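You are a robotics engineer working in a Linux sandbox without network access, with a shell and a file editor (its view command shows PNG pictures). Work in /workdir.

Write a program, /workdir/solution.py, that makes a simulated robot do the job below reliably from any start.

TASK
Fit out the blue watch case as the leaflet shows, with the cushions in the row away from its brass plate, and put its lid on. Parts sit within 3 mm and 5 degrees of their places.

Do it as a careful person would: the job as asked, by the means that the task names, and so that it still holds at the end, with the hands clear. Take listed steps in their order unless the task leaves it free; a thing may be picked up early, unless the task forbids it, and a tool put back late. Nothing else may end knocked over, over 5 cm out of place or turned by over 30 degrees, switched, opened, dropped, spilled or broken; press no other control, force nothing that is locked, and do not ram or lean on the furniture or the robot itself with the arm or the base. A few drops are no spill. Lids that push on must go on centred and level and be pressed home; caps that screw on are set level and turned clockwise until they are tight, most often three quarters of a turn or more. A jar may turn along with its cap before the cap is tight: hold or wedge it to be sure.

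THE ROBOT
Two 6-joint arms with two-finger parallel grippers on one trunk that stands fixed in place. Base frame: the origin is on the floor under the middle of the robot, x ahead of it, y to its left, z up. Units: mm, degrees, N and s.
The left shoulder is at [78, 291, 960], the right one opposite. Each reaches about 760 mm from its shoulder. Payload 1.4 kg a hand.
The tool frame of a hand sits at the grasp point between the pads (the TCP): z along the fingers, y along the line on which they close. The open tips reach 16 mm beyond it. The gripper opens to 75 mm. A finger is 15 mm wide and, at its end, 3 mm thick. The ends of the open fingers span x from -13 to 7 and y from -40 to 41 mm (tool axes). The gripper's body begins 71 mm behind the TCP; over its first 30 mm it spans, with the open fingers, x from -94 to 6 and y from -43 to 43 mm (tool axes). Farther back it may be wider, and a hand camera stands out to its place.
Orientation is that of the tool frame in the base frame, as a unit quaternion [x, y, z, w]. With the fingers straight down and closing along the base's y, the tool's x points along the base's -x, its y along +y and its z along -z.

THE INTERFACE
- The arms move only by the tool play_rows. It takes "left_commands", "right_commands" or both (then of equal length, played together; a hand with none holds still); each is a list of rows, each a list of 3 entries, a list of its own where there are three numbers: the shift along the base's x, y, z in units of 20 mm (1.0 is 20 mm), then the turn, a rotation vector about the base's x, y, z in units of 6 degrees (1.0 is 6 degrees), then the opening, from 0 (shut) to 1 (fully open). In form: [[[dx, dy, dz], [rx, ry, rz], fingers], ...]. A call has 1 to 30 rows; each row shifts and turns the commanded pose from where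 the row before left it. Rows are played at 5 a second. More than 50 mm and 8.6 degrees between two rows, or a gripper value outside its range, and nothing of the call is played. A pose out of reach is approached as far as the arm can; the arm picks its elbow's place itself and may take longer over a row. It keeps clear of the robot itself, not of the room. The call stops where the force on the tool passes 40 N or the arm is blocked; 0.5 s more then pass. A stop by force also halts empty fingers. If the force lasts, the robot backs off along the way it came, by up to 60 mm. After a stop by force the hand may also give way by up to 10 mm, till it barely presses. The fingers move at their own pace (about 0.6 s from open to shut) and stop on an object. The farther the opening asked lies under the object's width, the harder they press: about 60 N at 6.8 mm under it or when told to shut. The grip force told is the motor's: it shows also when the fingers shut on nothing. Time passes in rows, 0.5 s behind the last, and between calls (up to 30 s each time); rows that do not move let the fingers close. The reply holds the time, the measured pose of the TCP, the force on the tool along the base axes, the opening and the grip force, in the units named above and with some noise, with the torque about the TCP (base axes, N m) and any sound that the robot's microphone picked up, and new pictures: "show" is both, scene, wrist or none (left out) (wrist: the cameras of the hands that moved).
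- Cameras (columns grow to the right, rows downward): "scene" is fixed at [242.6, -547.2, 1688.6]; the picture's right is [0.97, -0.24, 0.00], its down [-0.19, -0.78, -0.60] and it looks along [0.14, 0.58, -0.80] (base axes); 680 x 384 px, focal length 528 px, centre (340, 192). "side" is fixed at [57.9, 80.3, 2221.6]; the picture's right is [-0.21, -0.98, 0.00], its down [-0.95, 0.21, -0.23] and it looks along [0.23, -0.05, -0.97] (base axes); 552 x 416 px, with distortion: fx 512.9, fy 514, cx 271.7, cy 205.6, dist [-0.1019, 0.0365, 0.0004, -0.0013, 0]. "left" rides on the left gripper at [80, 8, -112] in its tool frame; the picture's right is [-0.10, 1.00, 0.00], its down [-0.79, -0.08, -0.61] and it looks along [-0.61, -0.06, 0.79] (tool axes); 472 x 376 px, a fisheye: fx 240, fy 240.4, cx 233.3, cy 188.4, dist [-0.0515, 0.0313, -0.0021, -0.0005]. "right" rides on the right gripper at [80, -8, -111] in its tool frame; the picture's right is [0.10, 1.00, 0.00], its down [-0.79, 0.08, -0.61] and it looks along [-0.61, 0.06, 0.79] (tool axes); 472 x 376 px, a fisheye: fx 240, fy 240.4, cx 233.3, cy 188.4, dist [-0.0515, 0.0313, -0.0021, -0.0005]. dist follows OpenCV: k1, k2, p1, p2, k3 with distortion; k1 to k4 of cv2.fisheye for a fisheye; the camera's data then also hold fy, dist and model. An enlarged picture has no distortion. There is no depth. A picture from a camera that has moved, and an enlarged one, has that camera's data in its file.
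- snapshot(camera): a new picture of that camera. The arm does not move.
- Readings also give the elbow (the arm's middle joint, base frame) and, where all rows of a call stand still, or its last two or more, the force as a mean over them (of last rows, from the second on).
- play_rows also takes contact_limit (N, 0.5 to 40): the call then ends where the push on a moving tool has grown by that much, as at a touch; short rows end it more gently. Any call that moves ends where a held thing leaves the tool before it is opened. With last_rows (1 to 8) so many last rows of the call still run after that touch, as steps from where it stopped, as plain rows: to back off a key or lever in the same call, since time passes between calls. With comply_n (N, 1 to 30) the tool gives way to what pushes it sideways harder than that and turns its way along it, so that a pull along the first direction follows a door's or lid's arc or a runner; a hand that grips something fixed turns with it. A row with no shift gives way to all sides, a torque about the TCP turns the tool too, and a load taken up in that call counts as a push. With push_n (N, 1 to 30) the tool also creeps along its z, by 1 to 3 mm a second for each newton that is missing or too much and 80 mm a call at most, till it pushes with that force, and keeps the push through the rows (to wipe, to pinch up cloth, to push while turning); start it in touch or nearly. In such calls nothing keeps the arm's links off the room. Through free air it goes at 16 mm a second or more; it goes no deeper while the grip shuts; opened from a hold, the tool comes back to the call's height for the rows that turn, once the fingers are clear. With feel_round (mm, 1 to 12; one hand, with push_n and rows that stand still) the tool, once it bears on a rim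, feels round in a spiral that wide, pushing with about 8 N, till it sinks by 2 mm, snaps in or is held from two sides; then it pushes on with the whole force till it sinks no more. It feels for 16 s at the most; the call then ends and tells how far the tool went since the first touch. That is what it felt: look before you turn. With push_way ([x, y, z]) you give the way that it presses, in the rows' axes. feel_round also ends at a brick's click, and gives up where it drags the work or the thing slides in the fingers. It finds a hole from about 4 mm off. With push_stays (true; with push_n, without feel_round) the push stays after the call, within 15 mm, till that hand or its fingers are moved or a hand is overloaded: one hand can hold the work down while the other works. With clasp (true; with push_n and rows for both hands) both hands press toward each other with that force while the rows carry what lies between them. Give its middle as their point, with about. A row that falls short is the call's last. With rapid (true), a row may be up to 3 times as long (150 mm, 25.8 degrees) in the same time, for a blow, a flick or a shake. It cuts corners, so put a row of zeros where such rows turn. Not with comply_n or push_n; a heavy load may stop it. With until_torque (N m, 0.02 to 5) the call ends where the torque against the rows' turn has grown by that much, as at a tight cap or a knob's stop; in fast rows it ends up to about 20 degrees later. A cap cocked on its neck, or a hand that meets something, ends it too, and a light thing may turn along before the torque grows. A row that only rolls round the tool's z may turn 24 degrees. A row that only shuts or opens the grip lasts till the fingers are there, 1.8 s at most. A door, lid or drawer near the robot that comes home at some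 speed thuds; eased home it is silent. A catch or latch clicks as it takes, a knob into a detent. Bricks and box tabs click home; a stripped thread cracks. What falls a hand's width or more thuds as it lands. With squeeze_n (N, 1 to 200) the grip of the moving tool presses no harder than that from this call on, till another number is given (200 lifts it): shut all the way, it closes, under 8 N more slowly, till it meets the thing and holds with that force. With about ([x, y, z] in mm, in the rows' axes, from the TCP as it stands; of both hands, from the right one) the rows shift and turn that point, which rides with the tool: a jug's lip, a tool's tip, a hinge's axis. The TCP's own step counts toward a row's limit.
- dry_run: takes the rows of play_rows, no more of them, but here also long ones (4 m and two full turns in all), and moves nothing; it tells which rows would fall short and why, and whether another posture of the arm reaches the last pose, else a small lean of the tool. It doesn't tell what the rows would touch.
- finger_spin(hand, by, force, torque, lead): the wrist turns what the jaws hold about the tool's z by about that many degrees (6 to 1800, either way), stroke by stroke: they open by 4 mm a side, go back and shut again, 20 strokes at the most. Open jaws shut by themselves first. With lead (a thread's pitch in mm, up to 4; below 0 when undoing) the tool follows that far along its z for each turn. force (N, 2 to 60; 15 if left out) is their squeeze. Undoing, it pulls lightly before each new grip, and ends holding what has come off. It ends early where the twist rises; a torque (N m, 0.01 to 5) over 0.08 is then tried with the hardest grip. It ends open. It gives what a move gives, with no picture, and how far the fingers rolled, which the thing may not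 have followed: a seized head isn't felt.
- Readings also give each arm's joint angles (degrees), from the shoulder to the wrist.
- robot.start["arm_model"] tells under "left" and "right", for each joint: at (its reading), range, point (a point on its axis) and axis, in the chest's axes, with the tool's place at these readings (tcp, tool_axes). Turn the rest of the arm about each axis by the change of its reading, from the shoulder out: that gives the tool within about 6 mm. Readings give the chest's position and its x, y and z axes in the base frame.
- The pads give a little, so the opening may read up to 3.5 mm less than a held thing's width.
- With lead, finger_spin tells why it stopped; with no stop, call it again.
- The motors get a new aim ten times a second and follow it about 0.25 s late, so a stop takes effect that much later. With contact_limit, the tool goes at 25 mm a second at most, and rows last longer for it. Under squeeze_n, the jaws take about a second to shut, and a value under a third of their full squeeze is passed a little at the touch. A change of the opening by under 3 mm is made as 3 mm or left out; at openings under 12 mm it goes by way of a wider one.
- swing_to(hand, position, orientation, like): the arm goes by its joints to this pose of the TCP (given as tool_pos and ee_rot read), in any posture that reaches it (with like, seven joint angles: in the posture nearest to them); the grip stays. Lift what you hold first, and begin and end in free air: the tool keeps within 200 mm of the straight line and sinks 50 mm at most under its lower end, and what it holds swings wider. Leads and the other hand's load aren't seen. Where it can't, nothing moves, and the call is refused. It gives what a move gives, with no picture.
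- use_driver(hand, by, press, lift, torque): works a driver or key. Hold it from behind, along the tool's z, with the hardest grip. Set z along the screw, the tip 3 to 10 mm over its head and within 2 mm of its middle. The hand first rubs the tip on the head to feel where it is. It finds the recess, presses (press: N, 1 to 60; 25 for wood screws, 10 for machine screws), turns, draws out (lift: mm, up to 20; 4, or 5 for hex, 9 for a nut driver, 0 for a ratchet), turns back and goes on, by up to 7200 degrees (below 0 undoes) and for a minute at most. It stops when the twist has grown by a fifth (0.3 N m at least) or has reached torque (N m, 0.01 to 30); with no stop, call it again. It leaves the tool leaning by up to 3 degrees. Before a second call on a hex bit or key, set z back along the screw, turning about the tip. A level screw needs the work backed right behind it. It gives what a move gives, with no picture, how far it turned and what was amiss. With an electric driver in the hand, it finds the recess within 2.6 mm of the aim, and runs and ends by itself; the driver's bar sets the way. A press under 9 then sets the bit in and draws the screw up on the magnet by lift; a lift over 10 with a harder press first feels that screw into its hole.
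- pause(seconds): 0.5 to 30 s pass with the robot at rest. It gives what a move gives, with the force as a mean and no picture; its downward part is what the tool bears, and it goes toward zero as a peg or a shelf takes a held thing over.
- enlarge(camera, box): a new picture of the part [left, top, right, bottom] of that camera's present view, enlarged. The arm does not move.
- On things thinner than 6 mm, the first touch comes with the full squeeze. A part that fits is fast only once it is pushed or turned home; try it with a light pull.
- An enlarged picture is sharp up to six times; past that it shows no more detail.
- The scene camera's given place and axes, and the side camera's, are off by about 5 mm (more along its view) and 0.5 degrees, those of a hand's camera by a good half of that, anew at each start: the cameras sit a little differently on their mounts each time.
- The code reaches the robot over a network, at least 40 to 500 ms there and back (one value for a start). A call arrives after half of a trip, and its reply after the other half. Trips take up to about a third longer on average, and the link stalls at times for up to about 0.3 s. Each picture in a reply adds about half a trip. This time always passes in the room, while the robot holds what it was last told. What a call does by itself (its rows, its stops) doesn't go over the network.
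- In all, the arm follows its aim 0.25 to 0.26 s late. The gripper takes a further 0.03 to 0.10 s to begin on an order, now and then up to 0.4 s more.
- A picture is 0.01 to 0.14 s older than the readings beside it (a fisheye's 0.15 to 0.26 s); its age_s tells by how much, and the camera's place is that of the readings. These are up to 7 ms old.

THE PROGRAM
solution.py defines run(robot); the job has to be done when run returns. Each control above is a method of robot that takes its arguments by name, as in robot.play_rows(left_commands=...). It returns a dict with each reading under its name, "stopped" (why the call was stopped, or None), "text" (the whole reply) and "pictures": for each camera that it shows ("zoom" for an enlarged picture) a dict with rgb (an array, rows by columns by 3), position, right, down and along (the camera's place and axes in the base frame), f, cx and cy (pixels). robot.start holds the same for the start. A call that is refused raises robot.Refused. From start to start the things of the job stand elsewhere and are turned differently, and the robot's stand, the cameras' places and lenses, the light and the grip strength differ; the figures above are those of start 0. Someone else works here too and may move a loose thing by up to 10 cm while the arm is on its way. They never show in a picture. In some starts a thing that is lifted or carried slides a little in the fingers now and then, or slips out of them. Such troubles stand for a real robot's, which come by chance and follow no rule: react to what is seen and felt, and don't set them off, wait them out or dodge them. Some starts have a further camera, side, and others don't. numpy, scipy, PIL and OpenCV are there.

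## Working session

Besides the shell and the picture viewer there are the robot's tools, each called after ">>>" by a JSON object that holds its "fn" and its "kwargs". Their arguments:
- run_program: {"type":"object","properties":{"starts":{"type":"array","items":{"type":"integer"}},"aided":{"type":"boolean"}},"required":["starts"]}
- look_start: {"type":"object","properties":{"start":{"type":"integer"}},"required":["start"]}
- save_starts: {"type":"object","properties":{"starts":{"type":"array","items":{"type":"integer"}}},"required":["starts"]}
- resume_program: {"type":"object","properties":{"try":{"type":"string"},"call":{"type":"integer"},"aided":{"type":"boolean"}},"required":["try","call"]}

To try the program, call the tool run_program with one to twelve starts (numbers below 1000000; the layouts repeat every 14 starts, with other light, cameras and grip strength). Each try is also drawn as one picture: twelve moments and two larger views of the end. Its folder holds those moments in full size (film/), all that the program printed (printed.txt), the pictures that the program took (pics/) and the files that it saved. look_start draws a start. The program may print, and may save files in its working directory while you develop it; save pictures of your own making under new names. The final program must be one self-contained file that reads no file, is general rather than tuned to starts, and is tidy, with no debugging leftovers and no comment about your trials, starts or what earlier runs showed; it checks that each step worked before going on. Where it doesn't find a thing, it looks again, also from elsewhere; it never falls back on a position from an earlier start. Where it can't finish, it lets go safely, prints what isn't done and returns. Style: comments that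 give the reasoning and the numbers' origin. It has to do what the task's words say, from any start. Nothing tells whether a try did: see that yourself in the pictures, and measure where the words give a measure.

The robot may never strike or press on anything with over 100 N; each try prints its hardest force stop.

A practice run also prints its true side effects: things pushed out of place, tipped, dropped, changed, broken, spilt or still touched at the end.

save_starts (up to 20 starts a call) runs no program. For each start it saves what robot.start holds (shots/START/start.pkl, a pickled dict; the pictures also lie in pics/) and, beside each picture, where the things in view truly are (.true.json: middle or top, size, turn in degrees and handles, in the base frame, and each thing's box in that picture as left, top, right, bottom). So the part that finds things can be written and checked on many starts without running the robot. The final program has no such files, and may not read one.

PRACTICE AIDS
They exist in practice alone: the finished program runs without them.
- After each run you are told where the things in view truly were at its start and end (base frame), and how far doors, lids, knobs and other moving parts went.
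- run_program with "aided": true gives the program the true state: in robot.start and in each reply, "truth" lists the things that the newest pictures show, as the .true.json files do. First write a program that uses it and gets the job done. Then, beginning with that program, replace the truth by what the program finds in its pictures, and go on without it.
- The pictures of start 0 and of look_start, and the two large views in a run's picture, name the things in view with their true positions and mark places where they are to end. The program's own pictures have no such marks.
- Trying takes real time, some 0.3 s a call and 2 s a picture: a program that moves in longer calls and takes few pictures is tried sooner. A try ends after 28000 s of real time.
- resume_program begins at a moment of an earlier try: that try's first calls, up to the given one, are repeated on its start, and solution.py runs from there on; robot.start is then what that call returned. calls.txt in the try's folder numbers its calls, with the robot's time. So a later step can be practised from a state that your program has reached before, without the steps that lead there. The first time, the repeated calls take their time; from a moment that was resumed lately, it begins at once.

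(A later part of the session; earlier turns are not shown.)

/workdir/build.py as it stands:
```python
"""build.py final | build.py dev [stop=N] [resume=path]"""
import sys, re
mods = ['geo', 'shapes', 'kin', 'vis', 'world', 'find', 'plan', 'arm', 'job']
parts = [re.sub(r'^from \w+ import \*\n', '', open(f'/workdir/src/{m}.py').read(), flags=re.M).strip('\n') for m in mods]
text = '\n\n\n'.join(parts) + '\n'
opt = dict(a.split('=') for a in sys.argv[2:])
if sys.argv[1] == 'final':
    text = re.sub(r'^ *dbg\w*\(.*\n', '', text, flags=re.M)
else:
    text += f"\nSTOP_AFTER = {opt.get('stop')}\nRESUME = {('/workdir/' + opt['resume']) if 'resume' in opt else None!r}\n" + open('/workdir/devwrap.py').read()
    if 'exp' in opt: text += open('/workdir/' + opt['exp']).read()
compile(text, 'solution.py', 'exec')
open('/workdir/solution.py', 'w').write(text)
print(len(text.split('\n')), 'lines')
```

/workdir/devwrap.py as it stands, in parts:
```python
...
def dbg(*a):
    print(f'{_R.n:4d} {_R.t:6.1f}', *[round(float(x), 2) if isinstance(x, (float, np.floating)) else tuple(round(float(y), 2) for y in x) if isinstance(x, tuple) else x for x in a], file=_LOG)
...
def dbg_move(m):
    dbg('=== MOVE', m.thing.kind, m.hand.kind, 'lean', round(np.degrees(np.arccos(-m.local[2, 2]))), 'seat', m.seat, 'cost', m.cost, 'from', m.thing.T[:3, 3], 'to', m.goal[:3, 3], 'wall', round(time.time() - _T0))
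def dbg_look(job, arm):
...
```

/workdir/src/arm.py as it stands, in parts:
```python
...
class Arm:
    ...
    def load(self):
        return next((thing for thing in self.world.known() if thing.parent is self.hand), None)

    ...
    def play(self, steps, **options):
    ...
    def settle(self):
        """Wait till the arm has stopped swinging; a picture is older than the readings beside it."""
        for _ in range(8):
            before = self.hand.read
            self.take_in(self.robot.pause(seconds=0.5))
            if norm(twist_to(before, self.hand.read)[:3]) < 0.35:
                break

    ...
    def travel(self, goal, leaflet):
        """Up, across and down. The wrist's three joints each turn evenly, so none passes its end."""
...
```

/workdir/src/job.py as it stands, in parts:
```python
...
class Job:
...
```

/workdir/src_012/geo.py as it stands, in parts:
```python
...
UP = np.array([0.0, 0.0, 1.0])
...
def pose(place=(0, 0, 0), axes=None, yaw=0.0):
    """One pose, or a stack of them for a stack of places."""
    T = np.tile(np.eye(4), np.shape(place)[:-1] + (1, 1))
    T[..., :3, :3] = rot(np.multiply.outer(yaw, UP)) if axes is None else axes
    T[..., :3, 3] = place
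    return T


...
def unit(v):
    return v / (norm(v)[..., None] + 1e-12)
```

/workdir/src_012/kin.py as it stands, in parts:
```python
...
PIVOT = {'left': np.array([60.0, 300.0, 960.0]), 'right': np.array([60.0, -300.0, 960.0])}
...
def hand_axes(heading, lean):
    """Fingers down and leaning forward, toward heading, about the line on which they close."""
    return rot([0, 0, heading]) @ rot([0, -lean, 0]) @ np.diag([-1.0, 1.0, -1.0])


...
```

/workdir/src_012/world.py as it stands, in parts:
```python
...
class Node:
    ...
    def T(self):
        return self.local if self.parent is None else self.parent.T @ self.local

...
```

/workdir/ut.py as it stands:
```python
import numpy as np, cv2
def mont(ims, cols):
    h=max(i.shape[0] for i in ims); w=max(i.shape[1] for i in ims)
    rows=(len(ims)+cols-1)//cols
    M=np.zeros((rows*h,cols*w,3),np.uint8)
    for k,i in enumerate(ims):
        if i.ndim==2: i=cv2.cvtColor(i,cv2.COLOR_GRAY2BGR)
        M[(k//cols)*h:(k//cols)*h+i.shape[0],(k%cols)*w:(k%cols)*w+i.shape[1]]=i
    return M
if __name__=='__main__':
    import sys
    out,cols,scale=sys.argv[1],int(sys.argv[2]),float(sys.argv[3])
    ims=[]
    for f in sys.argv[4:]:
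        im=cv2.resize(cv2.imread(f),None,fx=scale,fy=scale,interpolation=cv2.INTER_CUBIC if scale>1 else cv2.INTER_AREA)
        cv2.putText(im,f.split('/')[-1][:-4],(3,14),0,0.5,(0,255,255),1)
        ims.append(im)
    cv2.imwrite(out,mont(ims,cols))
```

View /workdir/v/m1.png

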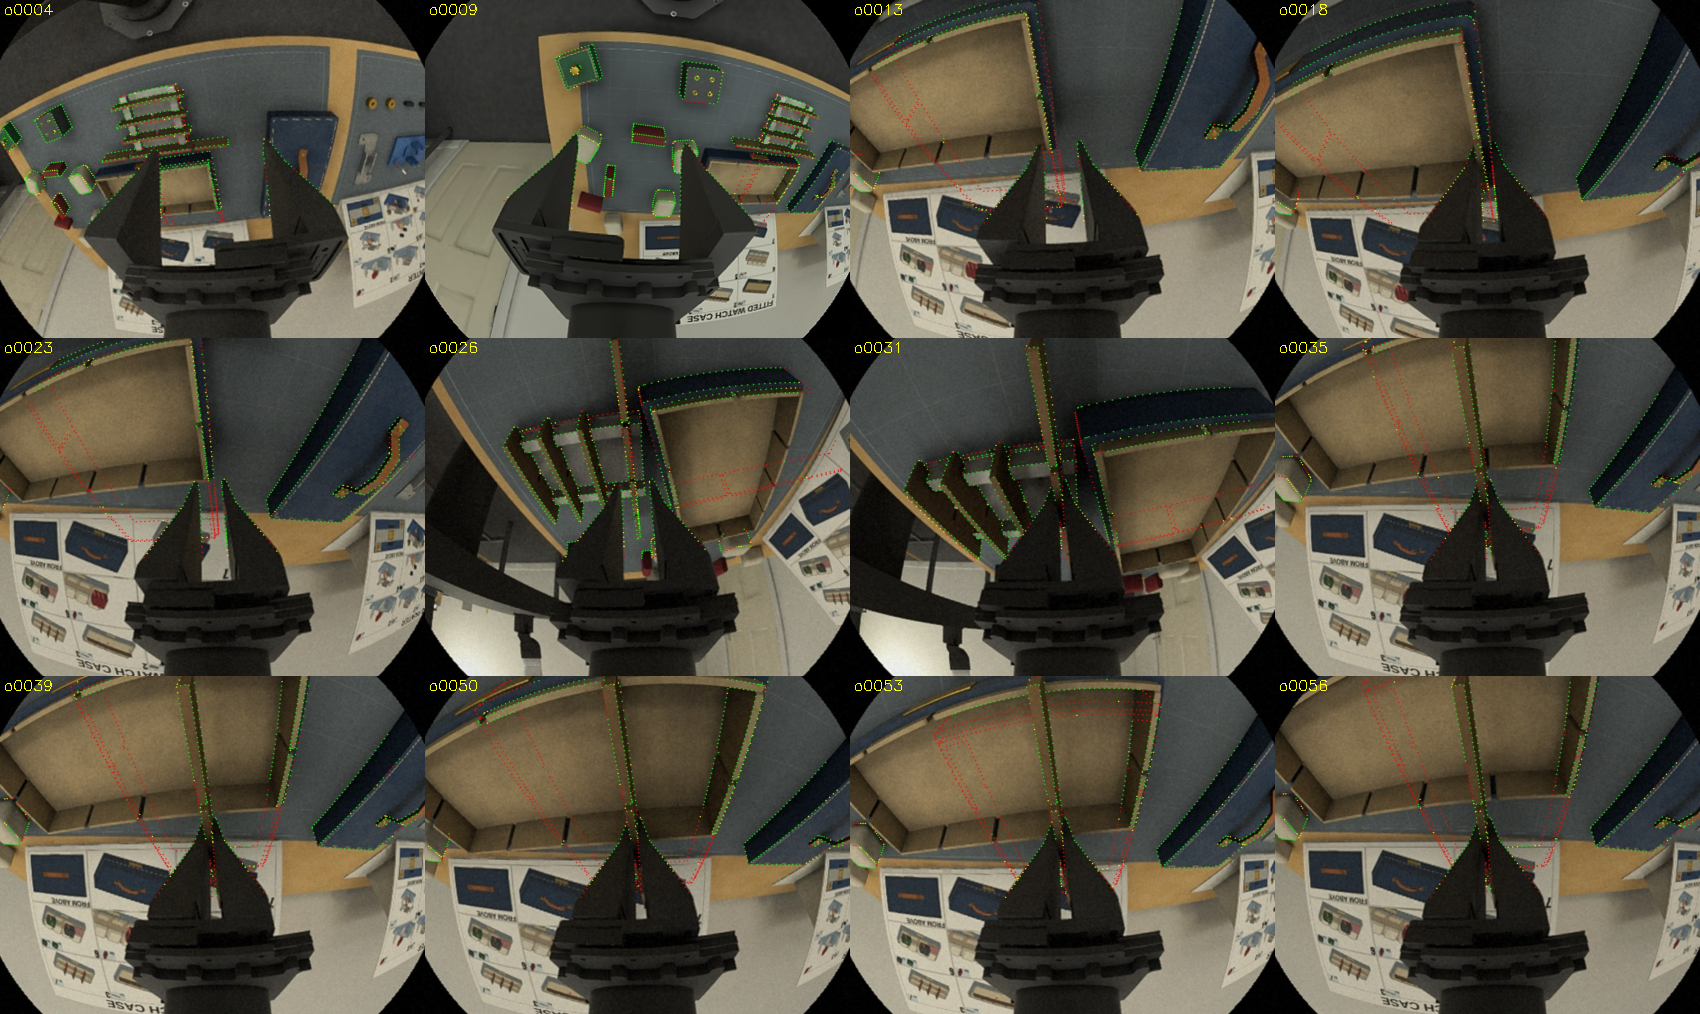

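```bash
cd /workdir && cat > t20.py <<'E'
import pickle,sys,re,numpy as np
from scipy.spatial.transform import Rotation as R
np.set_printoptions(precision=2,suppress=True,linewidth=200)
run,side,a,b=sys.argv[1],sys.argv[2],int(sys.argv[3]),int(sys.argv[4])
C=pickle.load(open(f'runs/{run}/calls.pkl','rb'))
L={}
for l in open(f'runs/{run}/dbg.txt'):
    w=l.split()
    if w and w[0].isdigit(): L.setdefault(int(w[0]),[]).append(re.sub(r' +',' ',' '.join(w[2:]))[:62])
for n,name,kw,r in C:
    if a<=n<=b and name=='play_rows':
        M=R.from_quat(r[side+'_ee_rot']).as_matrix()
        F=np.array(r.get(side+'_mean force',r[side+'_ft_force'])); T=np.array(r[side+'_torque'])
        print(n,'z',r[side+'_tool_pos'][2],'Fz %.1f Fy %.1f'%(F[2],F@M[:,1]),'Ty %.2f Tz %.2f'%(T@M[:,1],T[2]),L.get(n,[''])[0])
E
python3 t20.py 014_start4 left 20 110; ls runs | tail -20
```

```text
21 z 790.8 Fz -1.5 Fy 0.5 Ty -0.01 Tz -0.03 
22 z 823.3 Fz -0.3 Fy 1.7 Ty 0.01 Tz 0.02 
26 z 817.0 Fz 0.6 Fy 1.2 Ty 0.05 Tz -0.02 
29 z 806.6 Fz -0.9 Fy 0.7 Ty 0.01 Tz -0.01 lined [-2.5 0.2 -2.9 -0.2 0.4 0.3]
30 z 799.5 Fz 0.5 Fy -0.2 Ty 0.04 Tz 0.00 stage 1 0 [29.5 0. 1. ] lag 3.13 [-0.1 0.4 2.6 -0.4 -0.2 0.1] 
31 z 792.7 Fz -0.6 Fy -0.4 Ty 0.01 Tz 0.02 stage 2 0 [22.5 0. 1. ] lag 3.32 [-0.2 0.7 2.9 -0.1 -0.2 0.1] 
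32 z 786.5 Fz -0.6 Fy 2.0 Ty 0.01 Tz 0.04 stage 2 1 [22.5 -2.2 1. ] lag -2.86 [-0.9 -0.1 -3.3 -0. -0.2 -
33 z 786.4 Fz 0.6 Fy -0.7 Ty 0.03 Tz 0.02 stage 3 0 [22.5 0.8 1. ] lag -2.96 [ 0.9 0. -3.4 -0.2 -0.2 0.1
34 z 784.3 Fz -0.6 Fy 0.7 Ty 0.03 Tz 0.06 stage 4 0 [18. 0.8 0.8] lag 1.8 [ 0.8 0.3 0.4 0.1 -0.7 -0.1] [
35 z 781.3 Fz 0.6 Fy 1.3 Ty -0.01 Tz 0.01 stage 5 0 [15. 0.8 0.5] lag 4.75 [ 1.2 0.2 2.3 0.4 -1.2 -0.2] 
36 z 778.5 Fz 0.4 Fy -0.3 Ty -0.02 Tz -0.01 stage 5 1 [15. 2.3 0.5] lag 1.13 [ 1.2 -0.2 -0.8 -0.2 -0.9 -0.
37 z 774.0 Fz -0.3 Fy -0.3 Ty -0.01 Tz 0.05 stage 6 0 [8. 2.3 0.2] lag 5.54 [ 0.9 -0.1 3.4 -0. -1. -0.1] [
38 z 770.4 Fz 0.2 Fy -2.1 Ty -0.02 Tz 0.00 stage 6 1 [8. 3.8 0.2] lag 1.93 [ 1.2 -0.6 -0.2 -0.2 -1. -0.1]
39 z 770.3 Fz 1.8 Fy -1.1 Ty 0.15 Tz 0.06 stage 7 0 [3. 2.8 0. ] lag 9.41 [ 0.3 0.1 6.1 0.1 -1.6 -0.2] [
40 z 768.9 Fz -0.4 Fy -2.5 Ty -0.00 Tz -0.05 stage 7 1 [3. 4.3 0. ] lag 5.33 [ 1.5 -0.2 4.2 0.1 -0.5 -0.1] 
44 z 824.9 Fz -0.3 Fy 0.4 Ty -0.02 Tz 0.00 
47 z 818.0 Fz -0.1 Fy 0.2 Ty 0.03 Tz 0.00 
50 z 807.8 Fz -0.3 Fy 0.4 Ty -0.00 Tz 0.00 lined [-0.6 -0.5 -1.6 0.2 0.3 -0. ]
51 z 802.3 Fz 2.3 Fy 0.2 Ty 0.27 Tz 0.04 stage 1 0 [29.5 0. 1. ] lag 6.4 [-0.5 0.8 5.7 0.3 -0.3 0.3] [ 
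52 z 801.2 Fz 4.0 Fy -0.2 Ty 0.30 Tz 0.01 stage 1 1 [29.5 0. 1. ] lag 5.48 [-1.5 2.5 4.4 0.8 0.5 -0.1] [
53 z 800.8 Fz 3.1 Fy 0.4 Ty 0.27 Tz -0.01 stage 1 2 [29.5 0. 1. ] lag 5.25 [-0.8 2.8 4.2 1.3 0.5 0.1] [0
54 z 800.7 Fz 2.6 Fy 1.3 Ty 0.27 Tz -0.01 stage 1 3 [29.5 0. 1. ] lag 5.34 [-0.7 1.5 4.1 1.4 0.6 -0.1] [
57 z 822.2 Fz -0.1 Fy 1.6 Ty 0.04 Tz -0.02 
61 z 815.9 Fz -0.6 Fy -1.8 Ty 0.03 Tz -0.02 
64 z 807.6 Fz 0.8 Fy -0.6 Ty -0.04 Tz 0.00 lined [-2.7 0.2 -1.8 -0. 0.6 -0.1]
65 z 800.9 Fz 1.7 Fy -1.1 Ty 0.16 Tz 0.00 stage 1 0 [29.5 0. 1. ] lag 4.65 [-0.7 1.9 4. 0.1 0.3 0.4] [-1
66 z 793.4 Fz 0.6 Fy 0.9 Ty -0.00 Tz 0.01 stage 1 1 [29.5 0. 1. ] lag -2.57 [-0.5 2.2 -3.5 0.3 0.4 -0. ]
67 z 792.3 Fz 2.0 Fy 0.5 Ty 0.20 Tz 0.03 stage 2 0 [22.5 0. 1. ] lag 3.6 [-1.1 2.7 2.6 1.1 0.4 0.1] [ 0
68 z 787.1 Fz -0.7 Fy 3.3 Ty -0.02 Tz 0.04 stage 2 1 [22.5 -2.2 1. ] lag -1.6 [-1.4 1. -2.6 1.1 0.4 -0. ]
69 z 787.0 Fz -0.7 Fy 3.4 Ty 0.01 Tz 0.07 stage 3 0 [22.5 0.8 1. ] lag -1.77 [-0. -0.1 -2.7 0.9 0.4 0.1]
70 z 785.4 Fz 0.3 Fy 1.7 Ty -0.03 Tz 0.05 stage 4 0 [18. 0.8 0.8] lag 1.7 [ 1.4 0.8 1.5 1. 0.1 -0. ] [1.
71 z 782.0 Fz 1.2 Fy 0.5 Ty -0.04 Tz 0.07 stage 5 0 [15. 0.8 0.5] lag 3.03 [ 1.2 0.8 2.8 1.1 -0.1 -0.1] 
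72 z 775.4 Fz 0.4 Fy 0.3 Ty -0.01 Tz 0.03 stage 6 0 [8. 0.8 0.2] lag 6.16 [ 0.5 0.7 5. 1.1 -0.5 0. ] [0.
73 z 768.8 Fz -0.3 Fy -2.9 Ty 0.01 Tz 0.01 stage 6 1 [8. 2.3 0.2] lag -1.7 [ 1.4 -2.6 -1.9 0.7 -0.1 -0.4]
74 z 768.8 Fz 2.0 Fy -1.3 Ty -0.21 Tz -0.04 stage 7 0 [3. 1.3 0. ] lag 5.92 [-0.3 -0.8 4.4 0.5 -0.7 -0.1] 
77 z 822.0 Fz -0.8 Fy 0.0 Ty -0.04 Tz -0.03 
80 z 819.4 Fz -0.3 Fy 0.7 Ty -0.01 Tz -0.01 
83 z 807.6 Fz -0.1 Fy -0.2 Ty 0.02 Tz 0.01 lined [-1.3 0.7 -1.9 0.1 0.5 0.4]
84 z 796.9 Fz 0.1 Fy -0.0 Ty 0.01 Tz -0.03 stage 1 0 [29.5 0. 1. ] lag 1.01 [-0.5 0.7 0.3 0.3 -0.4 0.2] [
85 z 790.9 Fz 0.1 Fy 0.1 Ty -0.00 Tz 0.02 stage 2 0 [22.5 0. 1. ] lag 2.01 [ 0.8 0.7 1.3 0.3 -0.3 -0.1] 
86 z 787.8 Fz 0.6 Fy 0.2 Ty 0.02 Tz 0.02 stage 3 0 [22.5 3. 1. ] lag -1.34 [ 0.8 0. -1.9 0. -0.3 0.1] [
87 z 784.1 Fz 0.1 Fy 0.2 Ty 0.01 Tz -0.01 stage 4 0 [18. 3. 0.8] lag 2.06 [ 0.8 0.4 0.3 0.1 -0.9 -0.1] [
88 z 781.3 Fz -0.3 Fy 1.4 Ty -0.03 Tz 0.02 stage 5 0 [15. 3. 0.5] lag 5.2 [ 1.2 0.6 2.3 0.2 -1.4 -0.2] [ 
89 z 775.3 Fz -0.4 Fy -0.2 Ty -0.01 Tz 0.02 stage 5 1 [15. 4.5 0.5] lag -1.01 [ 1.7 0.2 -3.6 0.6 -1.2 0. ]
90 z 772.8 Fz -0.8 Fy 0.8 Ty -0.02 Tz 0.05 stage 6 0 [8. 4.5 0.2] lag 6.45 [ 2. 0.2 2.7 0.2 -1.8 -0.2] [ 
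91 z 769.4 Fz 0.8 Fy 0.7 Ty 0.03 Tz 0.07 stage 6 1 [8. 6. 0.2] lag 2.38 [ 1.5 -0.2 -0.8 0.4 -1.5 -0.2] 
92 z 768.5 Fz 0.6 Fy 0.5 Ty 0.07 Tz 0.02 stage 7 0 [3. 5. 0.] lag 7.82 [-1. 0.8 4.5 0.6 -1.6 -0.2] [ 0.
93 z 768.1 Fz 2.1 Fy -1.4 Ty 0.06 Tz -0.02 stage 7 1 [3. 6.5 0. ] lag 6.8 [ 0.3 0.5 3.9 0.5 -1.4 0.1] [-1
94 z 768.2 Fz 1.8 Fy -1.9 Ty 0.01 Tz 0.05 stage 7 2 [3. 8. 0.] lag 6.89 [ 1.5 0.4 4.1 0.6 -1.3 -0.1] [-2
95 z 767.9 Fz 1.8 Fy -1.4 Ty 0.10 Tz 0.04 stage 7 3 [3. 9.5 0. ] lag 6.57 [ 2.6 0.1 3.8 0.7 -1.3 -0.2] [
98 z 821.1 Fz -0.4 Fy -0.6 Ty 0.01 Tz 0.06 
101 z 817.4 Fz 0.3 Fy -1.5 Ty 0.01 Tz 0.04 
105 z 811.1 Fz 0.5 Fy 0.3 Ty 0.04 Tz 0.01 lined [-0.4 -1.2 1.4 0.1 0.3 -0.2]
106 z 796.5 Fz 0.6 Fy 1.6 Ty 0.01 Tz -0.04 stage 1 0 [29.5 0. 1. ] lag 0.5 [ 1.1 -0. -0.4 0. -0.4 -0.1] [
107 z 793.7 Fz 1.6 Fy 0.4 Ty 0.17 Tz 0.03 stage 2 0 [22.5 0. 1. ] lag 4.69 [ 0.7 -0.2 3.8 0. -0.4 -0.1] 
108 z 792.6 Fz 1.3 Fy 1.0 Ty -0.00 Tz 0.03 stage 2 1 [22.5 -2.2 1. ] lag 3.61 [-0.4 0.7 2.7 -0. -0.4 0.1]
109 z 783.1 Fz -0.5 Fy 1.2 Ty -0.00 Tz 0.06 stage 2 2 [22.5 -4.4 1. ] lag -5.81 [-0.7 -0.4 -6.9 -0.3 -0.5 
110 z 783.1 Fz -0.4 Fy 1.2 Ty 0.02 Tz 0.06 stage 3 0 [22.5 -1.4 1. ] lag -5.83 [ 1.2 -0.4 -6.9 -0.3 -0.5 
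010_start5
010_start9
011_start0
011_start5
012_start0
012_start12
012_start4
012_start9
013_start0
013_start4
013_start5
013_start9
014_start2
014_start4
014_start5
014_start9
015_start2
015_start4
015_start5
015_start9
```

```bash
cd /workdir && cat > exp3.py <<'E'

def _run(self):
    arm = next(a for a in self.arms.values() if a.side == 'left')
    hand = arm.hand
    arm.travel(pose([500, 150, 900], hand_axes(-90, 12)), None); arm.settle()
    cmd = np.zeros(6); base = hand.read; log = []
    out = unit((hand.read[:3, 3] - PIVOT['left']) * [1, 1, 0]); tan = np.cross(UP, out)
    def do(tag, steps):
        nonlocal cmd
        steps = np.atleast_2d(np.array(steps, float))
        if steps.shape[1] == 3: steps = np.c_[steps, np.zeros((len(steps), 3))]
        arm.play(steps); cmd = cmd + steps.sum(0)
        log.append((tag, cmd.copy(), hand.read, _R.last['left_joint angles'], _R.t))
    for k in range(4): do('zero', np.zeros((2, 3)))
    for name, way in (('z', -UP), ('r', out), ('t', tan)):
        for sign in (1, -1):
            for k in range(14): do(name + '1', [way * sign])
    for v in (0.5, 1, 2, 4):
        for sign in (1, -1):
            for k in range(5): do(f'z8v{v}', [-UP * sign * v] * int(8 / v))
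    for rep in range(5):
        do('jump', [np.r_[np.random.default_rng(rep).normal(size=3) * 4]] * 2)
        t = np.arange(21) / 20
        P = np.array([(out + UP * 1.2 + tan * 0.5) * 6 * (1 - s) * np.sin(2 * np.pi * 4 * s) for s in t])
        do('dither', np.diff(P, axis=0))
        do('zero', np.zeros((2, 3)))
    pickle.dump((base, out, tan, log), open('id.pkl', 'wb'))
Job.run = _run
E
python3 build.py dev exp=exp3.py
```

```text
1588 lines
```

>>> {"fn": "run_program", "kwargs": {"starts": [0,4]}}

```text
start 0: the program ran to its end; ended at 205 s after 145 calls; force stops 0; side effects: none; picture: runs/016_start0/film.png
truly, at the start (base frame, mm): watch case middle [537.0, 152.0, 758.0], turned -92.0 degrees; long divider middle [389.0, 127.0, 762.0], turned -108.0 degrees; short divider middle [359.0, 137.0, 762.0], turned -108.0 degrees; short divider middle [328.0, 147.0, 762.0], turned -108.0 degrees; short divider middle [298.0, 158.0, 762.0], turned -108.0 degrees; watch cushion middle [699.0, -119.0, 761.0], turned 28.0 degrees; watch cushion middle [298.0, 22.0, 761.0], turned 45.0 degrees; watch cushion middle [530.0, -23.0, 761.0], turned -89.0 degrees; watch cushion middle [568.0, -117.0, 761.0], turned -81.0 degrees; ring roll middle [479.0, -125.0, 760.0], turned -59.0 degrees; ring roll middle [365.0, -213.0, 760.0], turned 131.0 degrees; ring roll middle [532.0, -224.0, 760.0], turned 67.0 degrees; cufflink pad middle [379.0, -123.0, 760.0], turned -129.0 degrees; stud coffer middle [292.0, -139.0, 761.0], turned -87.0 degrees; case lid middle [423.0, 452.0, 767.0], turned -151.0 degrees; divider holder middle [344.0, 142.0, 749.0], turned -108.0 degrees
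truly, at the end (base frame, mm): watch case middle [537.0, 152.0, 758.0], turned -92.0 degrees; long divider middle [389.0, 127.0, 762.0], turned -108.0 degrees; short divider middle [359.0, 137.0, 762.0], turned -108.0 degrees; short divider middle [328.0, 147.0, 762.0], turned -108.0 degrees; short divider middle [298.0, 158.0, 762.0], turned -108.0 degrees; watch cushion middle [699.0, -119.0, 761.0], turned 28.0 degrees; watch cushion middle [298.0, 22.0, 761.0], turned 45.0 degrees; watch cushion middle [530.0, -23.0, 761.0], turned -89.0 degrees; watch cushion middle [568.0, -117.0, 761.0], turned -81.0 degrees; ring roll middle [479.0, -125.0, 760.0], turned -59.0 degrees; ring roll middle [365.0, -213.0, 760.0], turned 131.0 degrees; ring roll middle [532.0, -224.0, 760.0], turned 67.0 degrees; cufflink pad middle [379.0, -123.0, 760.0], turned -129.0 degrees; stud coffer middle [292.0, -139.0, 761.0], turned -87.0 degrees; case lid middle [423.0, 452.0, 767.0], turned -151.0 degrees; watch case leaflet middle [750.0, 162.0, 873.0], turned -84.0 degrees

start 4: the program ran to its end; ended at 208 s after 145 calls; force stops 0; side effects: none; picture: runs/016_start4/film.png
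truly, at the start (base frame, mm): watch case middle [521.0, 208.0, 758.0], turned -101.0 degrees; long divider middle [367.0, 223.0, 762.0], turned -96.0 degrees; short divider middle [335.0, 226.0, 762.0], turned -96.0 degrees; short divider middle [303.0, 230.0, 762.0], turned -96.0 degrees; short divider middle [272.0, 233.0, 762.0], turned -96.0 degrees; watch cushion middle [472.0, -166.0, 761.0], turned 14.0 degrees; watch cushion middle [308.0, -23.0, 761.0], turned 1.0 degrees; watch cushion middle [580.0, -147.0, 761.0], turned -15.0 degrees; watch cushion middle [702.0, -46.0, 761.0], turned 158.0 degrees; ring roll middle [295.0, 68.0, 760.0], turned -151.0 degrees; ring roll middle [565.0, 13.0, 760.0], turned 92.0 degrees; ring roll middle [578.0, -59.0, 760.0], turned -11.0 degrees; cufflink pad middle [431.0, 17.0, 760.0], turned -13.0 degrees; stud coffer middle [432.0, -73.0, 761.0], turned -74.0 degrees; case lid middle [450.0, 498.0, 767.0], turned 151.0 degrees; divider holder middle [319.0, 228.0, 749.0], turned -96.0 degrees
truly, at the end (base frame, mm): watch case middle [521.0, 208.0, 758.0], turned -101.0 degrees; long divider middle [367.0, 223.0, 762.0], turned -96.0 degrees; short divider middle [335.0, 226.0, 762.0], turned -96.0 degrees; short divider middle [303.0, 230.0, 762.0], turned -96.0 degrees; short divider middle [272.0, 233.0, 762.0], turned -96.0 degrees; watch cushion middle [472.0, -166.0, 761.0], turned 14.0 degrees; watch cushion middle [308.0, -23.0, 761.0], turned 1.0 degrees; watch cushion middle [580.0, -147.0, 761.0], turned -15.0 degrees; watch cushion middle [702.0, -46.0, 761.0], turned 158.0 degrees; ring roll middle [295.0, 68.0, 760.0], turned -151.0 degrees; ring roll middle [565.0, 13.0, 760.0], turned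 92.0 degrees; ring roll middle [578.0, -59.0, 760.0], turned -11.0 degrees; cufflink pad middle [431.0, 17.0, 760.0], turned -13.0 degrees; stud coffer middle [432.0, -73.0, 761.0], turned -74.0 degrees; case lid middle [450.0, 498.0, 767.0], turned 151.0 degrees; watch case leaflet middle [748.0, 241.0, 873.0], turned -96.0 degrees
```

```bash
cd /workdir && cat > t21.py <<'E'
import sys,pickle,itertools; sys.path.insert(0,'src')
from world import *
np.set_printoptions(precision=1,suppress=True,linewidth=220)
for run in sys.argv[1:]:
    base,out,tan,log=pickle.load(open(f'runs/{run}/id.pkl','rb'))
    B=np.array([out,tan,UP]); print('##',run)
    for (tag),g in itertools.groupby(log,key=lambda l:l[0] if l[0] not in('jump','dither','zero') else 'd'):
        g=list(g)
        E=np.array([B@(l[2][:3,3]-base[:3,3]-l[1][:3]) for l in g])
        print(tag)
        for k,n in enumerate('rtz'): print('  ',n,' '.join('%4.1f'%x for x in E[:,k]))
E
python3 t21.py 016_start0 016_start4
```

```text
## 016_start0
d
   r  0.0  0.0  0.1 -0.1
   t  0.0  0.0  0.0 -0.0
   z  0.0  0.0  0.0  0.0
z1
   r -0.1 -0.9 -0.7 -0.2  0.0 -1.4 -1.4 -0.9 -0.7 -0.9 -0.4 -0.7 -0.9 -1.7 -1.4 -0.6 -0.9  0.3  0.7  0.1 -0.4 -0.6 -0.4 -0.4 -0.4 -0.6 -0.9 -0.9
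   t -0.3 -0.0 -0.0 -0.3 -0.3 -0.3 -0.4 -0.4 -0.2 -1.3 -0.3 -0.7 -1.0 -0.7 -1.4 -1.5 -0.5 -0.6 -0.7 -0.7 -0.3 -0.2 -0.6 -0.6  0.6 -0.6 -0.3 -0.3
   z  0.6 -0.2  0.5  0.6  1.2 -0.2  0.6  1.5  1.5  0.2  1.2 -0.3 -0.3 -1.2 -2.3 -2.0 -2.8 -1.4 -1.0 -1.9 -2.6 -2.0 -2.0 -3.0 -2.6 -2.8 -2.8 -3.1
r1
   r  0.1 -0.0 -0.5 -0.8 -1.2 -0.9  0.4  0.0 -0.2 -0.3  0.4 -0.1 -0.1 -0.3  0.6 -0.2 -0.2 -1.6 -1.6 -1.9 -2.1 -1.2 -1.6 -0.6 -0.4 -0.7 -0.7 -0.8
   t -0.1 -0.6 -0.5 -0.5 -0.4 -0.2 -1.1 -0.7 -2.1 -0.8 -0.6 -0.5 -0.6 -1.3 -0.9 -1.9 -1.1 -1.3 -0.8 -0.5 -0.5 -0.5 -0.3 -0.3 -0.9  0.3 -0.4 -0.5
   z -0.6 -0.6 -0.5 -0.6  0.3 -0.1 -0.6 -0.5 -0.2  0.3  0.1 -0.1 -0.2  0.1  0.3 -2.0 -3.3 -4.9 -5.5 -4.9 -4.4 -5.1 -5.1 -5.1 -5.0 -5.4 -5.2 -5.2
t1
   r -1.4 -1.5 -1.7 -1.7 -1.5 -1.4 -1.1 -1.2 -1.0 -1.0 -0.9 -0.7 -0.5 -0.6 -0.1 -0.2 -0.0 -0.2 -0.5 -0.4 -0.4 -0.7 -0.7 -0.5 -0.7 -0.6 -0.8 -0.4
   t -0.5 -1.7 -1.8 -2.2 -1.2 -2.4 -1.5 -1.7 -1.5 -2.5 -1.7 -1.2 -1.6 -1.4 -1.8 -0.4 -0.3  0.5  0.5  1.7  1.3  1.5  2.6  2.7  2.2  1.7  2.2  2.2
   z -5.6 -5.7 -6.1 -6.3 -6.1 -6.0 -5.5 -5.8 -5.7 -5.7 -5.6 -5.3 -4.8 -4.7 -3.7 -4.2 -4.3 -4.3 -4.3 -4.2 -4.2 -4.0 -4.0 -4.1 -4.0 -4.6 -4.6 -4.3
z8v0.5
   r -0.9 -1.0 -1.0 -1.0  0.4  0.2 -1.1 -1.3 -0.1  0.5
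   t  0.5  0.6  0.6  0.6  0.6  0.3  0.5  0.5  0.1  0.2
   z -4.9 -3.6 -2.6 -0.9  1.4 -2.6 -4.9 -6.3 -5.1 -4.8
z8v1
   r -0.8 -0.7 -1.1 -0.4  0.1 -0.4 -0.3 -0.2  0.1 -0.1
   t  0.1 -0.0  0.2  0.6  0.7 -0.1  0.1  0.0  0.0  0.2
   z -2.4 -2.5 -1.5 -1.0  1.5 -2.9 -3.8 -4.8 -3.9 -5.6
z8v2
   r -1.0 -0.3  0.4 -0.9  0.1  1.0 -0.7  0.8 -0.7  0.2
   t  0.2  0.1  0.1 -0.3  1.2 -0.1 -0.4 -0.5 -0.1 -0.3
   z -3.5 -1.6  0.1 -1.4  2.0 -1.0 -4.3 -2.5 -4.7 -4.3
z8v4
   r -0.6 -1.7  0.1 -0.4  0.1 -0.8 -1.3 -1.2 -0.6 -0.5
   t -0.7 -1.1 -0.6 -1.5 -0.8 -0.6 -1.3 -1.4 -0.3 -0.4
   z -2.6 -4.4 -1.0 -0.4  0.3 -3.7 -5.5 -6.1 -7.1 -4.8
d
   r -0.1 -0.3 -0.3 -0.6 -0.3 -0.4 -1.5 -0.8 -0.3  1.2 -0.3 -0.3  0.5  2.6  2.5
   t -0.2 -0.1 -0.1 -1.6  0.2  0.1  1.7  1.7  0.4 -0.3 -0.5 -0.5  0.8  1.3  1.3
   z -2.3 -2.2 -2.2 -2.2 -2.2 -2.3  0.7 -3.5 -3.1 -1.1 -2.6 -2.6 -4.8  1.1  1.0
## 016_start4
d
   r  0.0  0.0  0.0  0.1
   t -0.1 -0.1 -0.1 -0.2
   z  0.0  0.0  0.0  0.0
z1
   r  0.9  1.5  0.7  0.9  1.4  0.8  1.2  1.2  1.4  0.7  0.9  1.0  1.2  1.3  1.2  1.3  1.6  2.2  2.0  1.6  2.6  2.4  1.7  1.7  1.4  2.2  1.5  1.4
   t -0.0  0.1 -0.5  0.1 -0.6  0.1 -0.2 -0.0 -0.3 -0.5 -0.8 -0.3 -0.0  0.0 -0.0  0.0  0.0  0.5  0.9  1.1 -0.7 -0.6 -0.6 -0.6 -0.5  0.1 -1.0 -0.3
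   z  0.8  1.1 -0.4  0.6  0.4  0.9  0.6  1.3  1.7 -0.7 -1.1  0.0  0.4  1.0  0.1 -0.9 -1.5 -1.0 -2.7 -3.5 -1.9 -2.2 -2.7 -3.8 -4.3 -2.9 -3.8 -4.3
r1
   r  1.1  1.8  2.0  2.3  1.3  1.3  1.4  1.5  1.8  1.2  1.4  1.3  1.4  0.7  1.7  1.9  1.6  0.2  0.6  0.2  0.3  0.4  0.4  0.6  0.8  0.2  0.6  0.7
   t -1.2 -0.5 -0.5 -0.6 -0.6 -0.6  0.8 -0.6 -0.8 -0.6 -0.8 -0.8 -0.2 -0.5 -0.5  0.7 -0.4 -0.5 -0.4 -0.3  0.6 -0.9  1.0  0.3 -0.3 -0.4 -0.5 -0.6
   z -3.0 -1.5 -0.7 -0.8 -0.8 -1.2 -1.1 -0.8 -1.1 -1.0 -1.1 -0.7 -1.2 -1.1 -1.0 -1.4 -3.2 -5.2 -5.7 -5.9 -5.0 -5.5 -5.2 -5.2 -5.8 -6.3 -5.5 -5.4
t1
   r  0.3 -0.2 -0.2  0.0 -0.0 -0.1  0.1  0.2 -0.1  0.5  0.6  0.4  0.7  0.8  0.8  0.8  0.7  0.8  0.9  0.8  0.8  0.7  0.5  0.5  0.6  0.3  0.4  1.0
   t  0.4 -1.2 -2.3 -2.2 -2.2 -2.0 -2.3 -3.0 -2.4 -2.9 -2.4 -2.7 -2.3 -3.5 -2.4 -2.4 -1.6 -1.6 -0.9  0.8 -0.2  0.4  0.0  0.4  1.5  0.3  0.5  0.9
   z -5.1 -5.6 -5.7 -6.1 -6.1 -6.1 -5.4 -5.9 -5.6 -5.2 -5.2 -5.5 -5.4 -5.3 -5.3 -5.3 -5.2 -5.4 -5.3 -4.6 -5.2 -5.1 -4.9 -4.9 -4.9 -4.5 -4.7 -4.2
z8v0.5
   r  0.7  0.4  1.1  1.6  1.8  2.1  1.6  1.3  1.0  1.6
   t  0.1  0.0 -0.6 -0.3 -0.6 -0.0 -0.4 -0.7 -0.8 -0.7
   z -2.5 -1.5  0.3  1.5  1.4 -3.3 -6.2 -7.8 -8.0 -6.7
z8v1
   r  0.4  0.9  1.4  1.6  1.8  1.8  1.0  0.3  1.7  1.7
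   t -0.6 -0.4 -0.4 -0.5 -0.8 -0.8 -0.5 -0.6 -1.1 -0.7
   z -3.8 -1.5  0.1  1.7  2.0 -3.9 -6.6 -8.4 -7.1 -6.8
z8v2
   r  0.8  0.8  1.3  1.8  1.7  1.1  1.8  1.4  0.9  1.4
   t -0.8  0.2 -0.6 -1.2 -1.0 -0.8 -0.9 -0.5 -0.8 -0.8
   z -3.1 -2.5  0.0  0.7  1.1 -4.8 -4.8 -7.0 -8.0 -6.1
z8v4
   r  1.0  0.4  0.9  1.9  1.5  1.4  1.3  0.6  1.0  1.0
   t -0.7 -0.7 -1.0 -1.7 -0.7 -1.7 -0.9 -0.9 -0.9 -0.5
   z -3.3 -2.1 -0.3  1.5  1.6 -3.1 -5.5 -7.5 -8.2 -8.1
d
   r  1.7  1.2  1.2  1.7  1.2  1.2  0.6  1.5  1.5  1.4  1.2  1.2  1.5  3.8  2.8
   t -0.7 -0.8 -0.8 -2.0 -0.0 -0.6  1.0 -0.5 -0.5  0.2 -0.8 -0.8 -0.2  0.4  0.3
   z -5.3 -2.4 -2.4 -2.6 -2.7 -3.0 -0.9 -2.9 -2.9 -0.1 -2.0 -2.0 -8.6  1.4 -0.1
```

```bash
cd /workdir && cat > t22.py <<'E'
import sys,pickle,itertools,numpy as np
np.set_printoptions(precision=2,suppress=True,linewidth=220)
for run in sys.argv[1:]:
    C=[c for c in pickle.load(open(f'runs/{run}/calls.pkl','rb')) if c[1]=='play_rows'][-143:]
    base,out,tan,log=pickle.load(open(f'runs/{run}/id.pkl','rb'))
    C=C[-len(log):]
    for tag,g in itertools.groupby(zip(log,C),key=lambda l:l[0][0][:2] if l[0][0] not in('jump','dither','zero') else 'd'):
        g=list(g)
        F=np.array([c[3]['left_ft_force'] for l,c in g]); T=np.array([c[3]['left_torque'] for l,c in g])
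        print(run,tag,len(g),'F',F.mean(0),F.std(0),'T',T.mean(0),T.std(0))
        if tag=='z8': print('   Fz',F[:,2])
        M=[c[3]['left_mean force'] for l,c in g if 'left_mean force' in c[3]]
        if M: print('   mean',np.array(M)[:,2])
E
python3 t22.py 016_start0 016_start4; python3 - <<'E'
import pickle,glob,numpy as np
np.set_printoptions(precision=2,suppress=True,linewidth=220)
# free-air pause readings in all runs
for d in sorted(glob.glob('/workdir/runs/01[345]*')):
    C=[c[3] for c in pickle.load(open(d+'/calls.pkl','rb')) if c[1]=='pause']
    for s in ('left','right'):
        F=np.array([c.get(s+'_mean force',c[s+'_ft_force']) for c in C]); T=np.array([c[s+'_torque'] for c in C])
        print(d[-10:],s[0],len(F),'Fz pct',np.percentile(F[:,2],[10,50,90]),'T abs 80',np.percentile(abs(T),80,axis=0),end=' | ')
    print()
print(C[0]['text'])
E
```

```text
016_start0 d 4 F [-0.68 -0.12 -0.62] [0.11 0.31 0.35] T [-0.01 -0.02  0.01] [0.02 0.02 0.03]
   mean [ 0.13 -0.16 -0.27 -0.29]
016_start0 z1 28 F [-0.09  0.1  -0.18] [0.96 0.59 0.64] T [ 0. -0. -0.] [0.02 0.02 0.02]
016_start0 r1 28 F [-0.47  0.2  -0.  ] [1.74 0.82 0.38] T [ 0.01 -0.01  0.  ] [0.02 0.03 0.02]
016_start0 t1 28 F [ 0.57 -0.08 -0.19] [1.1  0.4  0.54] T [ 0.01 -0.    0.  ] [0.02 0.02 0.02]
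016_start0 z8 40 F [-0.28  0.09  0.04] [1.36 0.72 0.59] T [ 0.01  0.01 -0.  ] [0.02 0.02 0.02]
   Fz [-0.3 -0.3  0.  -0.2  0.4  0.4  0.3 -0.3  1.8 -0.3  0.2  1.   1.2 -0.1 -0.2 -0.7 -0.5 -0.4 -0.8 -0.2  0.1 -0.1  0.8  0.8  0.3 -0.2  0.5 -0.9 -0.1  0.4  1.   0.  -0.2  0.6 -0.1 -1.  -0.3 -0.3  0.1 -0.8]
016_start0 d 15 F [-0.7   0.29 -0.17] [1.51 0.66 0.69] T [-0.   -0.01 -0.  ] [0.02 0.02 0.03]
   mean [ 0.34  0.31 -0.06 -0.07  0.07]
016_start4 d 4 F [-0.95  0.68  0.05] [0.62 0.29 0.33] T [ 0.03 -0.01 -0.02] [0.01 0.02 0.02]
   mean [ 0.18 -0.3  -0.11 -0.22]
016_start4 z1 28 F [-0.28 -0.1   0.13] [1.39 0.66 0.48] T [0.01 0.   0.  ] [0.02 0.03 0.02]
016_start4 r1 28 F [-0.11  0.12  0.04] [1.48 0.72 0.67] T [ 0.01 -0.    0.  ] [0.02 0.02 0.02]
016_start4 t1 28 F [ 0.37 -0.15 -0.19] [1.24 0.8  0.56] T [ 0.  0. -0.] [0.02 0.03 0.02]
016_start4 z8 40 F [ 0.03  0.12 -0.15] [0.92 0.61 0.57] T [ 0. -0.  0.] [0.02 0.02 0.02]
   Fz [-0.7  0.2  0.4  0.1  0.6 -0.4 -0.4 -0.5 -0.7  0.3 -0.6  0.2 -0.6  0.  -0.3 -0.3 -0.1  0.2 -0.3 -0.1 -0.1  0.6  0.2 -0.2  0.7 -1.4  0.   0.3 -0.4 -0.4  0.7 -0.6  0.   0.2  0.6 -1.7 -0.1 -1.  -1.3  0.8]
016_start4 d 15 F [ 0.19 -0.14 -0.07] [1.08 0.51 0.53] T [-0.   -0.   -0.01] [0.02 0.02 0.02]
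   mean [ 0.54 -0.14 -0.03 -0.42  0.84]
013_start0 l 51 Fz pct [-0.37 -0.06  1.3 ] T abs 80 [0.03 0.03 0.03] | 013_start0 r 51 Fz pct [-0.25 -0.01  0.17] T abs 80 [0.02 0.02 0.02] | 
013_start4 l 37 Fz pct [-0.32  0.06  1.8 ] T abs 80 [0.03 0.04 0.03] | 013_start4 r 37 Fz pct [-0.2  -0.02  0.21] T abs 80 [0.02 0.02 0.03] | 
013_start5 l 35 Fz pct [-0.39 -0.16  3.28] T abs 80 [0.24 0.04 0.03] | 013_start5 r 35 Fz pct [-0.33 -0.03  0.15] T abs 80 [0.04 0.02 0.03] | 
013_start9 l 56 Fz pct [-0.34 -0.07  0.41] T abs 80 [0.02 0.03 0.03] | 013_start9 r 56 Fz pct [-0.43 -0.12  2.05] T abs 80 [0.04 0.04 0.03] | 
014_start2 l 42 Fz pct [-0.53 -0.12  1.07] T abs 80 [0.12 0.02 0.04] | 014_start2 r 42 Fz pct [-0.28 -0.06  0.18] T abs 80 [0.03 0.03 0.03] | 
014_start4 l 40 Fz pct [-0.45 -0.09  1.39] T abs 80 [0.06 0.03 0.03] | 014_start4 r 40 Fz pct [-0.28 -0.05  0.17] T abs 80 [0.02 0.03 0.03] | 
014_start5 l 45 Fz pct [-0.51 -0.08  0.79] T abs 80 [0.04 0.03 0.02] | 014_start5 r 45 Fz pct [-0.3  -0.01  0.12] T abs 80 [0.03 0.03 0.03] | 
014_start9 l 40 Fz pct [-0.23  0.01  0.25] T abs 80 [0.03 0.03 0.02] | 014_start9 r 40 Fz pct [-0.54 -0.17  1.91] T abs 80 [0.05 0.04 0.03] | 
015_start2 l 39 Fz pct [-0.44 -0.08  3.04] T abs 80 [0.07 0.05 0.03] | 015_start2 r 39 Fz pct [-0.23 -0.07  0.14] T abs 80 [0.03 0.02 0.02] | 
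015_start4 l 37 Fz pct [-0.53 -0.09  4.96] T abs 80 [0.28 0.04 0.04] | 015_start4 r 37 Fz pct [-0.24 -0.08  0.08] T abs 80 [0.03 0.02 0.03] | 
015_start5 l 53 Fz pct [-0.51 -0.17  3.04] T abs 80 [0.2  0.04 0.03] | 015_start5 r 53 Fz pct [-0.27 -0.04  0.2 ] T abs 80 [0.02 0.03 0.03] | 
015_start9 l 42 Fz pct [-0.19 -0.01  0.18] T abs 80 [0.02 0.03 0.03] | 015_start9 r 42 Fz pct [-0.56 -0.21  4.13] T abs 80 [0.27 0.05 0.04] | 
t: 6.2
left_tool_pos: [339.9, 259.6, 971.4]
left_ee_rot: [0.0, 1.0, 0.0, 0.003]
left_ft_force: [-0.7, 0.5, -0.4]
left_mean force: [-0.31, 0.01, 0.18]
left_torque: [0.02, 0.01, 0.03]
left_finger_gap: 75.0
left_gripper_force: 0.1
left_joint angles: [7.1, 11.5, 0.0, 93.8, 74.4, 90.0, 7.1]
left_elbow: [132.2, 291.1, 1218.9]
right_tool_pos: [268.6, -449.1, 979.9]
right_ee_rot: [0.259, 0.966, -0.001, -0.001]
right_ft_force: [-0.1, 0.6, 0.3]
right_mean force: [-0.34, 0.44, -0.34]
right_torque: [-0.02, -0.01, 0.03]
right_finger_gap: 75.0
right_gripper_force: 0.0
right_joint angles: [-34.7, 6.1, 0.0, 98.1, 75.8, 90.1, -4.7]
right_elbow: [99.8, -327.0, 1221.9]
chest position: [0.1, 0.0, 959.9]
chest axes: [[1.0, 0.0, 0.0], [0.0, 1.0, 0.0], [0.0, 0.0, 1.0]]
```

```bash
cd /workdir && for d in runs/01[1-5]_start*; do echo "== $d: $(grep -E 'MOVE|lost|TROUBLE' $d/dbg.txt | sed -E 's/ +/ /g; s/=== MOVE//; s/lean.*from//; s/ to .*//' | cut -c1-46 | head -5 | tr '\n' ';')"; done; ls runs/015_start5/o00[0-3]*; python3 ut.py v/m1.png 3 0.6 runs/015_start5/o0004.jpg runs/015_start5/o0008.jpg runs/015_start5/o0014.jpg runs/015_start5/o0017.jpg runs/015_start5/o0022.jpg runs/015_start5/o0032.jpg
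```

```text
== runs/011_start0: 
== runs/011_start5: 
== runs/012_start0:  8 17.9 lost coffer [ 295.2 -141.4 740. ]; 28 57.7  long divider left  [389.4 131.3 748.; 64 118.3  short divider left  [358.7 140.6 74; 100 177.6  short divider left  [327.7 150.5 7; 137 239.4  short divider left  [295.8 160.9 7;
== runs/012_start12: 
== runs/012_start4:  12 26.6  long divider left  [377.9 222.9 748.;
== runs/012_start9:  12 28.2  case left  [568.9 14.6 740. ]; 16 37.3 lost case [568.9 14.6 740. ];
== runs/013_start0:  7 16.0 lost coffer [ 297.4 -137.9 740. ]; 28 56.1  long divider left  [390.7 132.4 748.; 71 137.8  short divider left  [360. 142.1 748; 100 189.3  short divider left  [328.9 151.4 7; 128 242.1  short divider left  [297.6 161.1 7;
== runs/013_start4:  12 26.5  long divider left  [376.7 223.1 748.; 43 91.0  short divider left  [346.3 225.5 748; 70 140.6  short divider left  [314.3 229. 748; 98 193.0  short divider left  [282.3 232.2 74; 126 245.1  cushion left  [317.4 -25.5 739.9];
== runs/013_start5:  14 31.6  case left  [585.6 108.3 740. ]; 27 54.0  long divider left  [473.2 107.9 747.;
== runs/013_start9:  13 29.3  case left  [569.2 15. 740. ]; 27 52.6  long divider right  [424.7 50.3 747.; 74 147.5  short divider left  [392.8 58.4 748; 104 208.2  short divider left  [360.9 66.4 74; 136 268.6  short divider right  [329.5 74.3 7;
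== runs/014_start2:  13 26.4 lost case [609.3 171.5 740. ]; 13 26.4  long divider left  [451.9 150.7 748.;
== runs/014_start4:  12 25.3  long divider left  [377.8 222.9 748.;
== runs/014_start5:  12 27.7  case left  [585.7 107.6 740. ]; 26 51.3  long divider left  [473.2 108.8 747.;
== runs/014_start9:  12 26.1  case left  [569.1 14.3 740. ]; 26 47.3  long divider right  [423.6 53.4 748.;
== runs/015_start2:  9 18.7  case left  [605.5 177.2 740. ]; 23 42.8  long divider left  [448.7 154.8 748.; 73 131.7 lost case [602.9 195.2 740. ];
== runs/015_start4:  12 25.8  long divider left  [377.7 222.9 748.;
== runs/015_start5:  14 31.3  case left  [585.3 108. 740. ]; 17 38.8 lost case [585.6 110.7 740. ]; 17 38.8 TROUBLE the case has been moved; 19 44.0  case left  [651. 112.7 740. ]; 32 65.9 lost cushion [747.3 669.5 740. ];
== runs/015_start9:  12 27.4  case left  [569.1 14.8 740. ]; 25 49.0  long divider right  [424.5 49.9 747.;
runs/015_start5/o0005.jpg
runs/015_start5/o0010.jpg
runs/015_start5/o0014.jpg
runs/015_start5/o0017.jpg
runs/015_start5/o0022.jpg
runs/015_start5/o0027.jpg
runs/015_start5/o0032.jpg
runs/015_start5/o0035.jpggrep: runs/011_start0/dbg.txt: No such file or directory
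grep: runs/011_start5/dbg.txt: No such file or directory
[ WARN:0@0.010] global loadsave.cpp:275 findDecoder imread_('runs/015_start5/o0004.jpg'): can't open/read file: check file path/integrity
Traceback (most recent call last):
  File "/workdir/ut.py", line 15, in <module>
    im=cv2.resize(cv2.imread(f),None,fx=scale,fy=scale,interpolation=cv2.INTER_CUBIC if scale>1 else cv2.INTER_AREA)
cv2.error: OpenCV(4.12.0) /io/opencv/modules/imgproc/src/resize.cpp:4208: error: (-215:Assertion failed) !ssize.empty() in function 'resize'
```

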